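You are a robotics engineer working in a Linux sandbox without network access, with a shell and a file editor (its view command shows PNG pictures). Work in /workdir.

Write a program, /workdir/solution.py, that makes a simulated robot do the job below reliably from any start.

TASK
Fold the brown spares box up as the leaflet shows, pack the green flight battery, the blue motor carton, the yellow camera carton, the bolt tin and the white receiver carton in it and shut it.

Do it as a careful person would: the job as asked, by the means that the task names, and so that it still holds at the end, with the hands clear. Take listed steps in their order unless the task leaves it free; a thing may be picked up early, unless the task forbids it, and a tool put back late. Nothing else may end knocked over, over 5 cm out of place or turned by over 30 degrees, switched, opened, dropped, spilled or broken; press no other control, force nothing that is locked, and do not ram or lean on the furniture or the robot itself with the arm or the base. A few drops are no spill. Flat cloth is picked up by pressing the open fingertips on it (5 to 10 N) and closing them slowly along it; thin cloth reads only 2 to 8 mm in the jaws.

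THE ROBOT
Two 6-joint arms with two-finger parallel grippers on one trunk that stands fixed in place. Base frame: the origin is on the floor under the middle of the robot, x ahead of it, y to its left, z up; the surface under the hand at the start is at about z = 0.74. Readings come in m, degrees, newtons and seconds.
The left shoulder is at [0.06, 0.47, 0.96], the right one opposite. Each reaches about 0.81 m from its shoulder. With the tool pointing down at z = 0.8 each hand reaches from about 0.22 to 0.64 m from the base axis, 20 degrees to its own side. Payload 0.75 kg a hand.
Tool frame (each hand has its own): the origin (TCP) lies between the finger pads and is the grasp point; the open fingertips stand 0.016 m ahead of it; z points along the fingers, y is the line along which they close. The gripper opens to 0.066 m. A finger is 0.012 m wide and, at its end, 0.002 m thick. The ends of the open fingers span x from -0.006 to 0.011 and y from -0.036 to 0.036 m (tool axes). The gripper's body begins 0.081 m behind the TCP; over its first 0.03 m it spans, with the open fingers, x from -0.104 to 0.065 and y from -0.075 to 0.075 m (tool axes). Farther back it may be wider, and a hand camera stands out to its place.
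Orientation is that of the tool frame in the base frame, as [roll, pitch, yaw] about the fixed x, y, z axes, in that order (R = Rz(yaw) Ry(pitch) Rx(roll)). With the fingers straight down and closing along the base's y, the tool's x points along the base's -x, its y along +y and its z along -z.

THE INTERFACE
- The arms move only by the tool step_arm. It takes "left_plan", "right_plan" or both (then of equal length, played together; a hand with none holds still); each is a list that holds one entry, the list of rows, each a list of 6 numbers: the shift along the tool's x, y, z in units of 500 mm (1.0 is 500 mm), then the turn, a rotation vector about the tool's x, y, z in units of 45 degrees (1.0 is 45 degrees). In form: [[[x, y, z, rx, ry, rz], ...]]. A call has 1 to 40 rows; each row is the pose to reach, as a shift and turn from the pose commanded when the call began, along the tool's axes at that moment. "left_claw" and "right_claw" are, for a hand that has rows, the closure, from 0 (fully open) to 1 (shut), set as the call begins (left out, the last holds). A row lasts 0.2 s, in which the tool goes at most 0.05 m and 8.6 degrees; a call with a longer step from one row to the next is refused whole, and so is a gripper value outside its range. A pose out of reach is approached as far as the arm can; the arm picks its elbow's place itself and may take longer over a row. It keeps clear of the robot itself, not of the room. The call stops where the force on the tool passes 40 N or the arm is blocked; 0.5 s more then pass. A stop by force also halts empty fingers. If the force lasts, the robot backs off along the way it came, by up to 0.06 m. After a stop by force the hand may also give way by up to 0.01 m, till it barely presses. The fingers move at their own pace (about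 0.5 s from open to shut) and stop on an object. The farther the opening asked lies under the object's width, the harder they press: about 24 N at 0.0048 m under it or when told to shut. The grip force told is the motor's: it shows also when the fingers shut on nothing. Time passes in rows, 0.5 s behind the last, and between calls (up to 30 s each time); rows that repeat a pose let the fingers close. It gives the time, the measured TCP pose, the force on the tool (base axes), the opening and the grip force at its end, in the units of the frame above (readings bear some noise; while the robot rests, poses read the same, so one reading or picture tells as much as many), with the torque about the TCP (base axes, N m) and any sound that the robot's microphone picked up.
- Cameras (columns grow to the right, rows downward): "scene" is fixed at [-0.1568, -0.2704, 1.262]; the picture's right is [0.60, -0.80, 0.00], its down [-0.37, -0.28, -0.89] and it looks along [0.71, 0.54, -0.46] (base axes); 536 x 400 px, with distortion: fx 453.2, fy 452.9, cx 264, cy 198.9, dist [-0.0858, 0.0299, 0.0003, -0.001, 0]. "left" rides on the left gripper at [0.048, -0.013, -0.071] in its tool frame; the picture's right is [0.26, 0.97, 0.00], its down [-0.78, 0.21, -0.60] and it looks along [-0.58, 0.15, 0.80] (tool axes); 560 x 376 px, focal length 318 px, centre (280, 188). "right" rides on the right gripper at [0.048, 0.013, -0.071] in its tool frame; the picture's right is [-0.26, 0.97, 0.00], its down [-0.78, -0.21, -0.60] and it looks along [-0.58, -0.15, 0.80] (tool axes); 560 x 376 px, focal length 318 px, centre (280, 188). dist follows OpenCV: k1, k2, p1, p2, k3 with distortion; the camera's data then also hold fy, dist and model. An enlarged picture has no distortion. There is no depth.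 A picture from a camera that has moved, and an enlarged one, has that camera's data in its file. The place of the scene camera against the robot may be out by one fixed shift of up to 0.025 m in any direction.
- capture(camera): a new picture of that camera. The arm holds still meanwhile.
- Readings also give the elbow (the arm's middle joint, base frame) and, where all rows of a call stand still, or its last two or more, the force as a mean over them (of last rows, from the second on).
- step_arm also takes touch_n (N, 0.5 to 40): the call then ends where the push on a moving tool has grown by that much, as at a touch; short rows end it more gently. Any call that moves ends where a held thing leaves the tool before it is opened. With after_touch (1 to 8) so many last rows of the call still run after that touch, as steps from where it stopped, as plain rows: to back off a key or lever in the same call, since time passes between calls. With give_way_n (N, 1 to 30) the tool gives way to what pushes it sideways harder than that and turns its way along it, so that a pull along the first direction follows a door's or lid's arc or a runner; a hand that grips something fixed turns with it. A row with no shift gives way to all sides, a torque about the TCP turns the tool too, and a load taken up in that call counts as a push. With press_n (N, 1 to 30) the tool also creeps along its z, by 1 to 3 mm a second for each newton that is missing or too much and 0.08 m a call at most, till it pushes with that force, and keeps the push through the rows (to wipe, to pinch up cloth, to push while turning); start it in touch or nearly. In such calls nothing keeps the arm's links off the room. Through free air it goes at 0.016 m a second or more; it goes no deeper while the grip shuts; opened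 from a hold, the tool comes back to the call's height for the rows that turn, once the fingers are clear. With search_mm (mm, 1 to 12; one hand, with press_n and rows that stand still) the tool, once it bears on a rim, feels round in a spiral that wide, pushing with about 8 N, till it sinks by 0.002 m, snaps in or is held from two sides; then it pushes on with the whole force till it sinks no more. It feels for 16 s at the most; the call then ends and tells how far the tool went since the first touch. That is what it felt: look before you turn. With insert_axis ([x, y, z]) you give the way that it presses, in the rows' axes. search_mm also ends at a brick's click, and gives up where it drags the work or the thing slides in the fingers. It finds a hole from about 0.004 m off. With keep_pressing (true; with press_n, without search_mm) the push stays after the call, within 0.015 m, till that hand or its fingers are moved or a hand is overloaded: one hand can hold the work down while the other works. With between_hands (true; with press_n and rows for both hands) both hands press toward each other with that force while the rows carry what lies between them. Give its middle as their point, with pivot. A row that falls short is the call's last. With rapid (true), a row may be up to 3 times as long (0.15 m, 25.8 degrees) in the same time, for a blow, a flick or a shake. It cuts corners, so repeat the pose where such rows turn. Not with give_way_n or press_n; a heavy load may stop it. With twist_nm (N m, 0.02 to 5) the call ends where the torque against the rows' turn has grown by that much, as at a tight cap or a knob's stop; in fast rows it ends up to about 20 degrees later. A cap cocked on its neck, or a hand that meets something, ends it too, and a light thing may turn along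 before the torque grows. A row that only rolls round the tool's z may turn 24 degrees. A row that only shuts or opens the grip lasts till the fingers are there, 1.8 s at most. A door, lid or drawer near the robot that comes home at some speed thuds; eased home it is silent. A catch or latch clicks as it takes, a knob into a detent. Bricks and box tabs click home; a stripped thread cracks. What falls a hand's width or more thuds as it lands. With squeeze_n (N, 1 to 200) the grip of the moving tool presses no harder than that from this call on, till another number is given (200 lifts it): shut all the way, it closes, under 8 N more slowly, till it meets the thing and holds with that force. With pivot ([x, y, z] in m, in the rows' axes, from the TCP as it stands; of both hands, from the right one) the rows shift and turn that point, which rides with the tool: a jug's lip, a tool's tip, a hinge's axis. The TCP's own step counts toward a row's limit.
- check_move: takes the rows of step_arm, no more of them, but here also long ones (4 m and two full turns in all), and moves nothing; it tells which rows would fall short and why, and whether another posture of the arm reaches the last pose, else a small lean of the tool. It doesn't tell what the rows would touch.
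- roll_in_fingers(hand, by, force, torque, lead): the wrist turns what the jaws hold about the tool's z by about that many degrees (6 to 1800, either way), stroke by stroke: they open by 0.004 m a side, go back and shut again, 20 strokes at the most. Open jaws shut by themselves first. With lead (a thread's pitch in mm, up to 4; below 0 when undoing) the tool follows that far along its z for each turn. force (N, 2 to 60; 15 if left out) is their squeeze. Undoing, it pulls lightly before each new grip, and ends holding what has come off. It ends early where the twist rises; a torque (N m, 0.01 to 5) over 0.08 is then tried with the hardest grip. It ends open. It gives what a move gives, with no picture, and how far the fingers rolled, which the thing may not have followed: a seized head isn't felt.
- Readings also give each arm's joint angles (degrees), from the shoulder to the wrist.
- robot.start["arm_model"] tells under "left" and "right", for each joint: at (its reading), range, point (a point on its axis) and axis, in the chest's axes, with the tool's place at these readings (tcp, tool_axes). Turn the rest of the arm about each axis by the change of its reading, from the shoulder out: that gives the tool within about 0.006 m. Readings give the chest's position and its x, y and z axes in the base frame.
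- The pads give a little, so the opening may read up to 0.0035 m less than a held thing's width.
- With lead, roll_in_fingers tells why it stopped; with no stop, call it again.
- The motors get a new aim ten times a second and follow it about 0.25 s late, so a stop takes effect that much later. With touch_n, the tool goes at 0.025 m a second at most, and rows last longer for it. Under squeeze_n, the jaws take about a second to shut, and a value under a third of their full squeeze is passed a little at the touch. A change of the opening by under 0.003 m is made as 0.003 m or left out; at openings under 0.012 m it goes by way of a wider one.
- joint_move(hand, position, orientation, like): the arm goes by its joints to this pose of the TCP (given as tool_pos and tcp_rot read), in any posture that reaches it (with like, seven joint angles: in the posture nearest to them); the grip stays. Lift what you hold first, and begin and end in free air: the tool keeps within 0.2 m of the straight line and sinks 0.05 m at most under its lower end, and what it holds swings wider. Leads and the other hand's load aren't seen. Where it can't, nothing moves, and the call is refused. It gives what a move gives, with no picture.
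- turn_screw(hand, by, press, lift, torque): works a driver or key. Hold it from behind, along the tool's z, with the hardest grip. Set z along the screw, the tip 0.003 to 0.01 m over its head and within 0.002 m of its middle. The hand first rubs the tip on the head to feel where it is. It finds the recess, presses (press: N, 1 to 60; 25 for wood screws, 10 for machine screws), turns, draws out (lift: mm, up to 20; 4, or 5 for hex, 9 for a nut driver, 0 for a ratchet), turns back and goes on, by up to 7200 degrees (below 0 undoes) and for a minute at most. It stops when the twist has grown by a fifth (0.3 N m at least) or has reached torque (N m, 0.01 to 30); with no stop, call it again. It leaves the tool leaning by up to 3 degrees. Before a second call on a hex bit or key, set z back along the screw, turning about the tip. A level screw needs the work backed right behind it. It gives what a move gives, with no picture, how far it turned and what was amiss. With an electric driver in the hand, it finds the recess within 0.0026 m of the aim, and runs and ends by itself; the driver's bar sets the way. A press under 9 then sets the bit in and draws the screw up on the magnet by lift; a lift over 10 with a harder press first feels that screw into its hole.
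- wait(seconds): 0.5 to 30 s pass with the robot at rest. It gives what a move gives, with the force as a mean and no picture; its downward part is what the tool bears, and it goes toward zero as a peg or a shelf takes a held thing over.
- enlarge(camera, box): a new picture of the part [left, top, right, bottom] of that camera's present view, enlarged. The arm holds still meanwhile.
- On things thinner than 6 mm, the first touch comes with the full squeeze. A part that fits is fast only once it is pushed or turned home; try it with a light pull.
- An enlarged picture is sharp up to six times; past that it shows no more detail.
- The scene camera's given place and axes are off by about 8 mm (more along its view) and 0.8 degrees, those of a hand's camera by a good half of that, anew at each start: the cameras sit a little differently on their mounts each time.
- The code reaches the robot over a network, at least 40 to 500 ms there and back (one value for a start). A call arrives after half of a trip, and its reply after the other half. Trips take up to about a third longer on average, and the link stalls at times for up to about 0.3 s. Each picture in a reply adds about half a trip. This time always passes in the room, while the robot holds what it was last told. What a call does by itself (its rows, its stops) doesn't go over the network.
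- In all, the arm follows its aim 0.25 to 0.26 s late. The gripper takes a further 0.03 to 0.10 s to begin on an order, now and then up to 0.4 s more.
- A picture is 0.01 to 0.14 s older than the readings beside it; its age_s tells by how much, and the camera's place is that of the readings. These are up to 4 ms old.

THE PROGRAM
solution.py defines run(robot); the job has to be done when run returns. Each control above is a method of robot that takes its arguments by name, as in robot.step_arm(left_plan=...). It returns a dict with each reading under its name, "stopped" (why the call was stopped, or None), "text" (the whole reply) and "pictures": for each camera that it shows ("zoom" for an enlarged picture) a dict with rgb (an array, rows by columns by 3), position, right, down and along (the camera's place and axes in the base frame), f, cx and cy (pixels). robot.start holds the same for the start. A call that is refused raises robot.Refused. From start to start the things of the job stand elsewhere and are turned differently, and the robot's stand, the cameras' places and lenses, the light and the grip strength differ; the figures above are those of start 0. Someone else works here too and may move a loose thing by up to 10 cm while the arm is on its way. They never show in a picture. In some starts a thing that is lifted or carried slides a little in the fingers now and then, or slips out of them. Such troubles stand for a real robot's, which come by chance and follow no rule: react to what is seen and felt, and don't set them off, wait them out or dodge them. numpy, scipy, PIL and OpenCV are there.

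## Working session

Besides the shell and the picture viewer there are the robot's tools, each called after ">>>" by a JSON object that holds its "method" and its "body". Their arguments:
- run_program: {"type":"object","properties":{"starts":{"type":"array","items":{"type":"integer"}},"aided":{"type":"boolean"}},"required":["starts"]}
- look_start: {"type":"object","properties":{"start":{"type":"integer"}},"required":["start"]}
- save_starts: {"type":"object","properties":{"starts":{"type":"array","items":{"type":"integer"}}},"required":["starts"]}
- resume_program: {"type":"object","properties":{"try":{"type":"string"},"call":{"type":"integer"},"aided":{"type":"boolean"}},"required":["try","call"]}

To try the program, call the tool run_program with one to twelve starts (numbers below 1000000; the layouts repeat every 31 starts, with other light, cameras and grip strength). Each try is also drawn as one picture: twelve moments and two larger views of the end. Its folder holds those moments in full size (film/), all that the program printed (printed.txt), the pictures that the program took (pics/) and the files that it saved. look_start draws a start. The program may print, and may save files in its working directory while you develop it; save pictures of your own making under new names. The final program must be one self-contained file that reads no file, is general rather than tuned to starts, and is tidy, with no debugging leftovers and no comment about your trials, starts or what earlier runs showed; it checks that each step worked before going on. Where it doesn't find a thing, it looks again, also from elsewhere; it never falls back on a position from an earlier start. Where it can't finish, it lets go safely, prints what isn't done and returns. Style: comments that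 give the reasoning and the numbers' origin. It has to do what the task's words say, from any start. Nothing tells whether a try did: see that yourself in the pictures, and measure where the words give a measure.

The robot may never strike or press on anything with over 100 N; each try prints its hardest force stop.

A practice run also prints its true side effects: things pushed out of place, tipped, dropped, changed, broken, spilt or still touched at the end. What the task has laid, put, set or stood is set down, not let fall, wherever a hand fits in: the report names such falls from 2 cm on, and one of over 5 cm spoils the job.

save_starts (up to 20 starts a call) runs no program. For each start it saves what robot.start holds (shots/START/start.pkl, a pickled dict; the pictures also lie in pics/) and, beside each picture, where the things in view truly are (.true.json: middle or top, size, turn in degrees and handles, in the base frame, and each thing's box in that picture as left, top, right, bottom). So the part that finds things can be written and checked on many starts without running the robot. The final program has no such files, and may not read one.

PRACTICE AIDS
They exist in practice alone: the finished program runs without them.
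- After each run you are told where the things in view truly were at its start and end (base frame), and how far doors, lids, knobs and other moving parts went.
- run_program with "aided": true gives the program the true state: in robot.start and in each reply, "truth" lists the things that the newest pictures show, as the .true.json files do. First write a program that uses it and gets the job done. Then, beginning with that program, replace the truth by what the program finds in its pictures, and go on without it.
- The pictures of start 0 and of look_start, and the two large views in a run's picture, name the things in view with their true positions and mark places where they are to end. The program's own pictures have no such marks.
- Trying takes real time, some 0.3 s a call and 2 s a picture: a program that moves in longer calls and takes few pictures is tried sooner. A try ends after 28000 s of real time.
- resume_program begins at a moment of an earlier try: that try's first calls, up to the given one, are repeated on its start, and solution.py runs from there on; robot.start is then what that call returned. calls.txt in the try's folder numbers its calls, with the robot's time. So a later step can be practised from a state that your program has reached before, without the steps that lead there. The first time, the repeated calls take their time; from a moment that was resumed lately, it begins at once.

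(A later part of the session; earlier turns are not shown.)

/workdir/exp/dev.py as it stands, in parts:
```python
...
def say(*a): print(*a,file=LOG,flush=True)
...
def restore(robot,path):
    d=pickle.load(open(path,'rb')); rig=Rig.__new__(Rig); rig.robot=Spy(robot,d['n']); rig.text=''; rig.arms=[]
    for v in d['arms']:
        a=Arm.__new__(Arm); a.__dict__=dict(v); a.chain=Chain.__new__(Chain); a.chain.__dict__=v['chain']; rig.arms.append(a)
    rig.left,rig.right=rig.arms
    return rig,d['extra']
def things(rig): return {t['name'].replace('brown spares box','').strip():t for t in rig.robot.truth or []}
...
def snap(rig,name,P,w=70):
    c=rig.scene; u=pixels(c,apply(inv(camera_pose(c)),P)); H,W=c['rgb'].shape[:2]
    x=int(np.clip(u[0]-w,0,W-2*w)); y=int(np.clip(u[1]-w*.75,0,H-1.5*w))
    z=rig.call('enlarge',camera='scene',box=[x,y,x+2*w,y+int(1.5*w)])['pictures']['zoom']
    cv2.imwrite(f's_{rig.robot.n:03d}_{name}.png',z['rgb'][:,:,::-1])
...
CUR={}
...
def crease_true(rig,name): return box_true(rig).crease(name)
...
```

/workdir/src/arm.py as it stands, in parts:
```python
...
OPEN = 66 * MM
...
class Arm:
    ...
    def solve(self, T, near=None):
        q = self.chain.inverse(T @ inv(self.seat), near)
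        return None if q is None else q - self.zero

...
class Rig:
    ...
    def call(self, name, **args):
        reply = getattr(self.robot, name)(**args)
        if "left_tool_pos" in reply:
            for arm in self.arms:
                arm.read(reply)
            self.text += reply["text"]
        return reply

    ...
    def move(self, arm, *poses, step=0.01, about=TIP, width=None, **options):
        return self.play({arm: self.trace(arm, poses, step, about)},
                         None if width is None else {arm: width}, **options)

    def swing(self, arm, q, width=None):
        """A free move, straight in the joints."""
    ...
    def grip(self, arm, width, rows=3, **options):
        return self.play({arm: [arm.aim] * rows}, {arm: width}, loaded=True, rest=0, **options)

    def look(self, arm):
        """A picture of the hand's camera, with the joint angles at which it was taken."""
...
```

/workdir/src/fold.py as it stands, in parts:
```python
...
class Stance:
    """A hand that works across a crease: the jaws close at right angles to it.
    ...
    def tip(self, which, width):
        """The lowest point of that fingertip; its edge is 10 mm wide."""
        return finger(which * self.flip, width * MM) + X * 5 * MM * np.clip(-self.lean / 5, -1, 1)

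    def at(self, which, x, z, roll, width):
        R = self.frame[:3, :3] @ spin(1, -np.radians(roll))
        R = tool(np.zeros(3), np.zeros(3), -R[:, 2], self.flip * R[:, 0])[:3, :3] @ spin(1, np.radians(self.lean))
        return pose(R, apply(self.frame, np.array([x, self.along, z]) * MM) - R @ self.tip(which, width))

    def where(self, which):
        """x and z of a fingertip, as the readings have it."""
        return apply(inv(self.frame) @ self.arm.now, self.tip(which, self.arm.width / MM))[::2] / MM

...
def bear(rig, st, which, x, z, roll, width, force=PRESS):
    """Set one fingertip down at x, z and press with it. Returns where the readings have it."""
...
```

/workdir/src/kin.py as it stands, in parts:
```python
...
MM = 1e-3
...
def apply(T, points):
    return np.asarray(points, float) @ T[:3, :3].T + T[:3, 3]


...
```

```bash
cd /workdir; cat > exp/e17.py <<'E'
from dev import *
def run(robot):
    rig,x=restore(robot,'/workdir/runs/026_start6/ck_cal.pkl'); CUR['corr']=x['corr']; rig.scene=x['scene']
    L,R=rig.arms; name=CUR['name']='right lid wing'; rig.call('capture',camera='scene')
    st=Stance(L,crease_true(rig,name),1,0)
    rig.swing(L,L.solve(st.at(-1,-10,90,0,66)),width=OPEN); rig.look(L)
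    A=lambda: things(rig)[name]['now']
    for lean,back,sq,dl in ((0,18,11,0),(0,8,11,0),(0,8,5,0),(10,8,5,0),(0,8,11,-.6)):
        st.lean=lean; st.frame=crease_true(rig,name); wide=back+43+6
        rig.move(L,st.at(-1,-back,12,0,wide),width=wide*MM,squeeze_n=200)
        xx=-back-.7*(st.where(-1)[0]+back)
        z=bear(rig,st,-1,xx,0,0,wide,8)[1]; table=bear(rig,st,1,xx+wide,z-3,-5,wide,8)[1]; level=np.degrees((table+.1-z)/wide)+dl
        xx,z=bear(rig,st,-1,xx,z,level,wide)
        rig.grip(L,(back+43-8)*MM,rows=1,squeeze_n=sq); w=L.width/MM
        s=f"{lean} {back} {sq} z={z:.1f} table={table:.1f} lv={level:.1f}"
        f=lambda: f" | a={A()} {st.where(-1)}{st.where(1)} g={rig.robot.last['left_grip_force']}"
        s+=f()
        for d in (1,2,4):
            L.press_at=st.tip(-1,w); rig.move(L,st.at(-1,xx,z,level+d,w),step=.002,about=L.press_at,loaded=True,rest=0); s+=f()
            if d==2 and back==18: rig.look(L); snap(rig,'a',apply(st.frame,[.03,0,0]),25)
        say(s); L.press=0
        rig.move(L,st.at(-1,xx,3,2,66),st.at(-1,xx,20,0,66),width=OPEN,loaded=True,squeeze_n=200)
        if A()>1: rig.move(L,st.at(-1,-30,20,-8,66),st.at(1,30,0,-8,66),st.at(1,30,20,-8,66),step=.006)
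E
./b exp/e17.py
```

```text
(no output)
```

>>> {"method": "resume_program", "body": {"try": "runs/026_start6", "call": 33, "aided": true}}

```text
start 6: the program crashed; ended at 192 s after 66 calls; force stops 1, the hardest at 40 N; side effects: spares box lid is still touched; picture: runs/027_start6/film.png
truly, at the start (base frame, m): brown spares box middle [0.454, 0.377, 0.741], turned 167.0 degrees; green flight battery middle [0.484, -0.095, 0.76], turned -89.0 degrees; brown spares box inside top [0.454, 0.375, 0.743], turned 167.0 degrees; blue motor carton middle [0.354, -0.08, 0.759], turned -88.0 degrees; yellow camera carton middle [0.419, -0.132, 0.759], turned -97.0 degrees; bolt tin middle [0.544, -0.144, 0.756], turned -92.0 degrees; white receiver carton middle [0.59, -0.081, 0.756], turned -98.0 degrees; picking board middle [0.469, -0.107, 0.743], turned -92.0 degrees; brown spares box back wall middle [0.428, 0.263, 0.741], turned to -0.0 degrees (shut 90.0, open 0.0); video goggles middle [0.414, -0.29, 0.766], turned -90.0 degrees; brown spares box lid flap middle [0.378, 0.049, 0.741], turned to 0.0 degrees (shut 90.0, open 0.0); brown spares box lid middle [0.402, 0.154, 0.741], turned to 0.0 degrees (shut 90.0, open 0.0); brown spares box right back ear middle [0.309, 0.291, 0.741], turned to 0.0 degrees (shut 90.0, open 0.0); brown spares box left back ear middle [0.547, 0.236, 0.741], turned to 0.0 degrees (shut 90.0, open 0.0); brown spares box right lid wing middle [0.293, 0.176, 0.741], turned to 0.0 degrees (shut 90.0, open 0.0); brown spares box left lid wing middle [0.511, 0.125, 0.741], turned to 0.0 degrees (shut 90.0, open 0.0)
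truly, at the end (base frame, m): brown spares box middle [0.459, 0.375, 0.742], turned 167.0 degrees; green flight battery middle [0.484, -0.095, 0.76], turned -89.0 degrees; blue motor carton middle [0.354, -0.08, 0.759], turned -88.0 degrees; yellow camera carton middle [0.419, -0.132, 0.759], turned -97.0 degrees; bolt tin middle [0.544, -0.144, 0.756], turned -92.0 degrees; white receiver carton middle [0.59, -0.081, 0.756], turned -98.0 degrees; brown spares box right lid wing middle [0.299, 0.172, 0.742], turned to 0.7 degrees (shut 90.0, open 0.0); brown spares box lid middle [0.409, 0.151, 0.741], turned to 0.1 degrees (shut 90.0, open 0.0); brown spares box right back ear middle [0.314, 0.287, 0.742], turned to 0.0 degrees (shut 90.0, open 0.0); brown spares box lid flap middle [0.385, 0.046, 0.742], turned to 0.3 degrees (shut 90.0, open 0.0); brown spares box back wall middle [0.433, 0.26, 0.742], turned to -0.2 degrees (shut 90.0, open 0.0); brown spares box left lid wing middle [0.517, 0.123, 0.741], turned to 0.0 degrees (shut 90.0, open 0.0); brown spares box right side middle [0.34, 0.401, 0.742], turned to 0.1 degrees (shut 90.0, open 0.0); brown spares box left back ear middle [0.552, 0.234, 0.742], turned to 0.2 degrees (shut 90.0, open 0.0); picking board middle [0.469, -0.107, 0.743], turned -92.0 degrees; brown spares box left side middle [0.578, 0.348, 0.742], turned to 0.1 degrees (shut 90.0, open 0.0)
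truly, parts that move: brown spares box back wall turns from 90 (shut) to 0 (open) degrees: -0 at the start, -0.2 to -0 on the way, -0.2 at the end; brown spares box lid flap turns from 90 (shut) to 0 (open) degrees: 0 at the start, 0 to 0.3 on the way, 0.3 at the end; brown spares box lid turns from 90 (shut) to 0 (open) degrees: 0 at the start, 0 to 0.1 on the way, 0.1 at the end; brown spares box right back ear turns from 90 (shut) to 0 (open) degrees: 0 at the start, 0 to 0 on the way, 0 at the end; brown spares box left back ear turns from 90 (shut) to 0 (open) degrees: 0 at the start, 0 to 0.2 on the way, 0.2 at the end; brown spares box right lid wing turns from 90 (shut) to 0 (open) degrees: 0 at the start, 0 to 6.3 on the way, 0.7 at the end; brown spares box left lid wing turns from 90 (shut) to 0 (open) degrees: 0 at the start, 0 to 0 on the way, 0 at the end; brown spares box front wall turns from 90 (shut) to 0 (open) degrees: -0 at the start, -0 to -0 on the way, -0 at the end
Traceback (most recent call last):
  File "solution.py", line 878, in run
    rig.move(L,st.at(-1,xx,3,2,66),st.at(-1,xx,20,0,66),width=OPEN,loaded=True,squeeze_n=200)
    ~~~~~~~~^^^^^^^^^^^^^^^^^^^^^^^^^^^^^^^^^^^^^^^^^^^^^^^^^^^^^^^^^^^^^^^^^^^^^^^^^^^^^^^^^
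  File "solution.py", line 311, in move
    return self.play({arm: self.trace(arm, poses, step, about)},
           ~~~~~~~~~^^^^^^^^^^^^^^^^^^^^^^^^^^^^^^^^^^^^^^^^^^^^
  File "solution.py", line 291, in play
    raise Stopped(stopped)
<run_path>.Stopped: stopped in row 2 (left hand): the force on the tool passed its limit at 40 N (the readings are from after the stop); the commanded pose is now the measured one
```

```bash
cd /workdir; ./l
```

```text
runs/027_start6
0 18 11 z=1.4 table=-1.3 lv=-2.1 | a=0.3 [-17.2 1. ][42.8 -1.3] g=10.4 | a=2.2 [-17.4 1.1][42.7 0.2] g=10.4 | a=3.3 [-17.3 1.2][42.8 1. ] g=10.1 | a=6.3 [-17.4 1.3][42.7 3.4] g=9.4
0 8 11 z=1.4 table=-1.0 lv=-2.6 | a=0.1 [-5.9 1.4][44.3 -1. ] g=10.0 | a=1.6 [-6. 1.3][44.2 0. ] g=10.3 | a=2.9 [-5.9 1.3][44.4 1. ] g=10.3 | a=5.0 [-6. 1.6][44.3 2.7] g=9.9
0 8 5 z=1.2 table=-1.2 lv=-2.5 | a=1.1 [-7.5 1.1][44. -1.2] g=4.7 | a=2.3 [-7.5 1.1][44. -0.2] g=5.0 | a=3.3 [-7.3 1.2][43.8 0.6] g=5.7 | a=6.0 [-7.3 1.3][43.8 2.8] g=4.7
10 8 5 z=1.4 table=-1.0 lv=-2.5 | a=0.4 [-6.5 1.2][44.6 -1. ] g=4.4 | a=0.9 [-6.4 1.2][44.7 0.1] g=3.9 | a=2.0 [-6.5 1.2][44.6 0.9] g=4.2 | a=4.3 [-6.2 1.4][44.5 2.7] g=4.0
0 8 11 z=1.6 table=-1.0 lv=-2.9 | a=1.1 [-5.1 1.3][44.8 -1.1] g=10.3 | a=2.4 [-5.1 1.3][44.8 -0.1] g=10.0 | a=3.6 [-5.3 1.5][44.6 0.9] g=9.9 | a=5.9 [-5.2 1.1][44.6 2.2] g=10.2
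 STOP 99 stopped in row 2 (left hand): the force on the tool passed its limit at 40 N (the readings are from after the stop); the commanded pose is now the mea
```

```bash
cd /workdir && ls && ls src exp runs && wc -l src/*.py exp/dev.py && cat b l
```

```text
an1.py
an2.py
an3.py
an4.py
b
build.py
cal1.pkl
exp
l
m0.png
m1.png
parts.txt
pics
runs
sheet.py
shots
solution.py
src
start0
tools_rect.py
exp:
blank_old.py
dev.py
e1.py
e10.py
e11.py
e12.py
e13.py
e14.py
e15.py
e16.py
e17.py
e2.py
e3.py
e4.py
e5.py
e6.py
e7.py
e8.py
e9.py
kin_old.py
off.py
rectall.py

runs:
003_start5
004_start15
005_start0
006_start17
006_start22
007_start18
008_start15
009_start12
010_start12
011_start12
012_start12
013_start12
014_start12
015_start12
016_start12
017_start12
018_start12
019_start12
020_start12
021_start12
022_start12
023_start12
024_start12
025_start12
026_start6
027_start6

src:
arm.py
blank.py
box.py
fold.py
kin.py
see.py
survey.py
  223 src/arm.py
   56 src/blank.py
   62 src/box.py
  132 src/fold.py
  124 src/kin.py
  190 src/see.py
   47 src/survey.py
   72 exp/dev.py
  906 total
#!/bin/bash
cd /workdir; python3 build.py src/kin.py src/arm.py src/see.py src/survey.py $(cat parts.txt 2>/dev/null) exp/dev.py "$@"; python3 -c "import ast;ast.parse(open('solution.py').read())"
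#!/bin/bash
cd /workdir; d=$(ls -d runs/* | tail -1); echo $d; cat $d/log.txt | sed 's/np.float64//g; s/  */ /g' | cut -c1-${W:-300}; ls $d/s_*.png >/dev/null 2>&1 && python3 sheet.py ${1:-4} ${2:-380} $d/s_*.png
```

```bash
cd /workdir && cat src/kin.py src/arm.py
```

```text
import numpy as np
import cv2
from scipy.optimize import least_squares
from scipy.spatial.transform import Rotation as Rot

MM = 1e-3
X, Y, Z = np.eye(3)


# ---------------------------------------------------------------- geometry

def unit(v):
    v = np.asarray(v, float)
    return v / np.linalg.norm(v)


def rot(axis, deg):
    return cv2.Rodrigues(unit(axis) * np.radians(deg))[0]


def rotvec(R):
    return Rot.from_matrix(R).as_rotvec()


def pose(R=None, p=(0, 0, 0)):
    T = np.eye(4)
    if R is not None:
        T[:3, :3] = R
    T[:3, 3] = p
    return T


def inv(T):
    return pose(T[:3, :3].T, -T[:3, :3].T @ T[:3, 3])


def apply(T, points):
    return np.asarray(points, float) @ T[:3, :3].T + T[:3, 3]


def nudge(x):
    """The pose of a shift x[:3] (m) and a rotation vector x[3:] (radians)."""
    return pose(cv2.Rodrigues(np.array(x[3:6], float))[0], x[:3])


def hinge(point, axis, deg):
    R = rot(axis, deg)
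    return pose(R, point - R @ np.asarray(point, float))


def shifted(T, d):
    return pose(T[:3, :3], T[:3, 3] + d)


def gap(A, B):
    """Distance (m) and angle (degrees) between two poses."""
    c = (np.trace(A[:3, :3].T @ B[:3, :3]) - 1) / 2
    return np.linalg.norm(A[:3, 3] - B[:3, 3]), np.degrees(np.arccos(np.clip(c, -1, 1)))


def blend(A, B, t, about=(0, 0, 0)):
    """The pose at t between A and B; the point 'about' (tool axes) goes straight."""
    R = A[:3, :3] @ cv2.Rodrigues(t * rotvec(A[:3, :3].T @ B[:3, :3]))[0]
    return pose(R, (1 - t) * apply(A, about) + t * apply(B, about) - R @ about)


def spin(i, a):
    """Rotation by a (radians) about the coordinate axis i."""
    j, k = (i + 1) % 3, (i + 2) % 3
    R = np.eye(3)
    R[j, j] = R[k, k] = np.cos(a)
    R[k, j] = np.sin(a)
    R[j, k] = -R[k, j]
    return R


class Chain:
    """Kinematics of one arm. The link lengths are those of robot.start["arm_model"];
    its third joint is fixed and left out. The right arm mirrors the left."""

    UPPER, FORE, HAND = np.array([0.06, 0, 0.3]), 0.3, 0.2
    FLANGE = np.array([[0, 0, 1.0], [0, 1, 0], [-1, 0, 0]])

    def __init__(self, side, start):
        model = start["arm_model"][side]
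        self.sign = -1.0 if side == "left" else 1.0
        self.shoulder = np.add(model["point"][1], start["chest position"])
        self.limits = np.radians(np.delete(model["range"], 2, 0))

    def links(self, q):
        """Tool pose, joint axes and a point on each axis."""
        s = self.sign
        waist = spin(2, s * q[0])
        elbow = self.shoulder + waist @ spin(1, q[1]) @ self.UPPER
        fore = waist @ spin(1, q[1] + q[2] - np.pi / 2)
        wrist = elbow + fore[:, 0] * self.FORE
        rolled = fore @ spin(0, s * q[3])
        hand = rolled @ spin(1, q[4]) @ spin(0, s * q[5])
        axes = [s * Z, waist[:, 1], waist[:, 1], s * fore[:, 0], rolled[:, 1], s * hand[:, 0]]
        points = [self.shoulder, self.shoulder, elbow, wrist, wrist, wrist]
        return pose(hand @ self.FLANGE, wrist + hand[:, 0] * self.HAND), np.array(axes), np.array(points)

    def forward(self, q):
        return self.links(q)[0]

    def inverse(self, T, near=None):
        """Joint angles for T with the elbow up, or None. Of the two wrist postures it takes
        the one nearest to 'near', else the one with the wrist bent down."""
        s = self.sign
        w = T[:3, 3] - T[:3, 2] * self.HAND - self.shoulder
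        heading, r, d = np.arctan2(w[1], w[0]), np.hypot(w[0], w[1]), np.linalg.norm(w)
        upper = np.linalg.norm(self.UPPER)
        c = (upper ** 2 + d ** 2 - self.FORE ** 2) / (2 * upper * d)
        if abs(c) > 1:
            return None
        lean = np.arctan2(r, w[2]) - np.arccos(c) - np.arctan2(self.UPPER[0], self.UPPER[2])
        elbow = spin(1, lean) @ self.UPPER
        pitch = np.arctan2(elbow[2] - w[2], r - elbow[0])
        M = (spin(2, heading) @ spin(1, pitch)).T @ T[:3, :3] @ self.FLANGE.T
        both = [np.array([s * heading, lean, pitch - lean + np.pi / 2,
                          s * np.arctan2(k * M[1, 0], -k * M[2, 0]),
                          k * np.arccos(np.clip(M[0, 0], -1, 1)),
                          s * np.arctan2(k * M[0, 1], k * M[0, 2])]) for k in (1, -1)]
        return both[0] if near is None else min(both, key=lambda q: np.abs(q - near).sum())
from kin import *
# ---------------------------------------------------------------- the arms

class Trouble(Exception):
    """A step did not work."""


class Stopped(Trouble):
    """The robot ended a move by itself."""


# The fingers as the scene camera shows them (tool axes, m): each ends in an edge 10 mm wide and
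# 1.3 mm thick, 16 mm ahead of the TCP. From there back the inner face falls away by 0.095, the
# outer face by 0.43, and the two narrow sides by 0.2 (+x) and 0.35 (-x).
TIP = np.array([3.6, 0, 16]) * MM
OPEN = 66 * MM


def finger(k, width=OPEN):
    """The middle of the inner edge of the fingertip on the side k (+1 or -1) of the tool's y."""
    return TIP + [0, k * width / 2, 0]


def claw_for(width):
    return float(np.clip(1 - width / OPEN, 0, 1))


def tool(point, at, along, across):
    """Tool pose with its own 'point' at 'at', the fingers along 'along', y near 'across'."""
    z = unit(along)
    y = unit(across - z * np.dot(across, z))
    R = np.c_[np.cross(y, z), y, z]
    return pose(R, at - R @ point)


class Arm:
    """One arm, driven by where its fingers truly are.

    A joint comes to rest short of its command by its friction and its sag, both measured from
    commands and readings in free air, so every row is sent that much farther. The zero errors
    of the joints and the camera's seat are found anew at each start (see calibrate)."""

    FRICTION = np.radians([0.16, 1.09, 0.43, 0.08, 0.16, 0.11])
    SAG = np.radians([0, 2.75, 1.8, 2.07, 2.45, 0])  # per metre of level lever
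    STIFFNESS = np.array([100, 265, 230, 55, 50, 10.0])  # N m per radian
    press, press_at = 0.0, TIP  # newtons with which this point of the tool bears down

    def __init__(self, side, start):
        self.side = side
        self.chain = Chain(side, start)
        self.zero = np.zeros(6)   # true joint angles less the readings
        self.seat = np.eye(4)     # true tool frame in the frame that the joints give
        self.read(start)
        self.told_mount = inv(self.reading) @ camera_pose(start["pictures"][side])
        self.mount = self.told_mount
        self.command = self.reading
        self.aim = self.q         # joint angles last aimed at
        self.slack = np.zeros(6)  # where each joint stands in its friction band, -1 to 1
        self.drift = np.zeros(3)  # what the command has to lie beside the model's

    def read(self, reply):
        R = Rot.from_euler("xyz", reply[self.side + "_tcp_rot"], degrees=True).as_matrix()
        self.reading = pose(R, reply[self.side + "_tool_pos"])
        coarse = np.radians(np.delete(reply[self.side + "_joint angles"], 2))
        fine = self.chain.inverse(self.reading, coarse)
        self.q = fine if fine is not None and np.abs(fine - coarse).max() < 0.03 else coarse
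        self.width = reply[self.side + "_gripper_width"]
        self.force = np.array(reply[self.side + "_ft_force"])

    def true(self, q):
        return self.chain.forward(q + self.zero) @ self.seat

    @property
    def now(self):
        return self.true(self.q)

    @property
    def goal(self):
        return self.true(self.aim)

    def solve(self, T, near=None):
        q = self.chain.inverse(T @ inv(self.seat), near)
        return None if q is None else q - self.zero

    def margin(self, q):
        """How many degrees q keeps from the joints' ends, a straight elbow (11.3) and the
        wrist's singular posture; below 0 it should not be used."""
        if q is None:
            return -180.0
        low, high = self.chain.limits.T
        return np.degrees(min((q - low).min() - 0.07, (high - q).min() - 0.07, q[2] - 0.40, q[4] - 0.14))

    def sag(self, q):
        T, axes, points = self.chain.links(q)
        loads = np.array([points[3]] * 3 + [T[:3, 3]] * 3)
        return self.SAG * (np.cross(loads - points, Z) * axes).sum(1)

    def lean(self, q):
        """How far each joint is to be sent beyond q for the hand to bear down."""
        T, axes, points = self.chain.links(q)
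        return -self.press * np.cross(axes, apply(T, self.press_at) - points)[:, 2] / self.STIFFNESS

    def rows(self, path, loaded):
        """Commands for a path of joint angles. Under load the reading lags on purpose, so the
        path goes on from the last aim; in free air it goes on from the reading."""
        last, slack, out = self.aim if loaded else self.q, self.slack, []
        for q in path:
            slack = np.clip(slack + (q - last) / np.radians(0.1), -1, 1)
            T = self.chain.forward(q + self.sag(q) + self.lean(q) + self.FRICTION * slack)
            out.append((shifted(T, self.drift), q, slack))
            last = q
        return out


class Rig:
    """The robot with both its arms."""

    ROW, TURN = 0.048, 8.3  # the most that a row may go, m and degrees

    def __init__(self, robot):
        self.robot = robot
        self.left, self.right = self.arms = [Arm(s, robot.start) for s in ("left", "right")]
        self.text = ""

    def call(self, name, **args):
        reply = getattr(self.robot, name)(**args)
        if "left_tool_pos" in reply:
            for arm in self.arms:
                arm.read(reply)
            self.text += reply["text"]
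        return reply

    def jump(self, arm, q):
        """Go by the joints, in free air. It also makes the commanded pose known exactly."""
        T = arm.chain.forward(q + arm.sag(q))
        self.call("joint_move", hand=arm.side, position=T[:3, 3].tolist(),
                  orientation=Rot.from_matrix(T[:3, :3]).as_euler("xyz", degrees=True).tolist(),
                  like=np.insert(np.degrees(q), 2, 0).tolist())
        arm.command, arm.aim, arm.drift = T, q, np.zeros(3)
        arm.slack = np.clip((q - arm.q) / arm.FRICTION, -1, 1)

    def play(self, paths, width=None, loaded=False, rest=1, **options):
        """Send {arm: joint angles for each row}."""
        n = max(len(p) for p in paths.values()) + rest
        plans = {a: a.rows(list(p) + [p[-1]] * (n - len(p)), loaded) for a, p in paths.items()}
        steps = {a: [] for a in plans}
        for i in range(n):  # split the rows that the friction's lead has made too long
            before = {a: plans[a][i - 1][0] if i else a.command for a in plans}
            parts = max(int(max(np.divide(gap(before[a], plans[a][i][0]), (self.ROW, self.TURN)))) + 1
                        for a in plans)
            for a in plans:
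                T, q, slack = plans[a][i]
                steps[a] += [(blend(before[a], T, (k + 1) / parts), q, slack) for k in range(parts)]
        for a, w in (width or {}).items():
            options[a.side + "_claw"] = claw_for(w)
        for first in range(0, len(next(iter(steps.values()))), 40):
            args = dict(options)
            for a in steps:
                moves = [inv(a.command) @ s[0] for s in steps[a][first:first + 40]]
                args[a.side + "_plan"] = [[np.r_[D[:3, 3] / 0.5, np.degrees(rotvec(D[:3, :3])) / 45].tolist()
                                           for D in moves]]
            stopped = self.call("step_arm", **args)["stopped"]
            if stopped:  # both hands' commands are now their measured poses
                for a in self.arms:
                    a.command, a.aim, a.slack, a.press = a.reading, a.q, np.zeros(6), 0.0
                raise Stopped(stopped)
            for a in steps:
                a.command, a.aim, a.slack = steps[a][first:first + 40][-1]

    def trace(self, arm, poses, step=0.01, about=TIP):
        """Joint angles along straight lines through the poses, 'step' m (or 300 degrees
        for each metre of it) a row."""
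        T, q, path = arm.goal, arm.aim, []
        for goal in poses:
            d = np.linalg.norm(apply(goal, about) - apply(T, about))
            n = int(max(d / step, gap(T, goal)[1] / min(7.0, 500 * step))) + 1
            for k in range(n):
                q = arm.solve(blend(T, goal, (k + 1) / n, about), q)
                if q is None:
                    raise Trouble(f"the {arm.side} hand does not reach {goal[:3, 3].round(3)}")
                path.append(q)
            T = goal
        return path

    def move(self, arm, *poses, step=0.01, about=TIP, width=None, **options):
        return self.play({arm: self.trace(arm, poses, step, about)},
                         None if width is None else {arm: width}, **options)

    def swing(self, arm, q, width=None):
        """A free move, straight in the joints."""
        n = 1
        while True:
            path = [arm.aim + (q - arm.aim) * k / n for k in range(n + 1)]
            T = [arm.true(p) for p in path]
            if all(np.all(np.less(gap(a, b), (0.035, 7.5))) for a, b in zip(T, T[1:])):
                break
            n += 1 + n // 4
        return self.play({arm: path[1:]}, None if width is None else {arm: width})

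    def settle(self, arm, within=1 * MM, about=TIP, tries=4):
        """In free air, bring the reading to the aim; returns what is left."""
        for i in range(tries + 1):
            off = apply(arm.goal, about) - apply(arm.now, about)
            if np.linalg.norm(off) < within or i == tries:
                return off
            arm.drift = np.clip(arm.drift + 0.6 * off, -0.02, 0.02)
            self.play({arm: [arm.aim]})

    def grip(self, arm, width, rows=3, **options):
        return self.play({arm: [arm.aim] * rows}, {arm: width}, loaded=True, rest=0, **options)

    def look(self, arm):
        """A picture of the hand's camera, with the joint angles at which it was taken."""
        shot = dict(self.call("capture", camera=arm.side)["pictures"][arm.side])
        q = arm.chain.inverse(camera_pose(shot) @ inv(arm.told_mount), arm.q)
        shot["q"] = arm.q if q is None else q
        shot["pose"] = arm.true(shot["q"]) @ arm.mount
        return shot


def camera_pose(shot):
    U, _, V = np.linalg.svd(np.c_[shot["right"], shot["down"], shot["along"]])
    return pose(U @ V, shot["position"])
```

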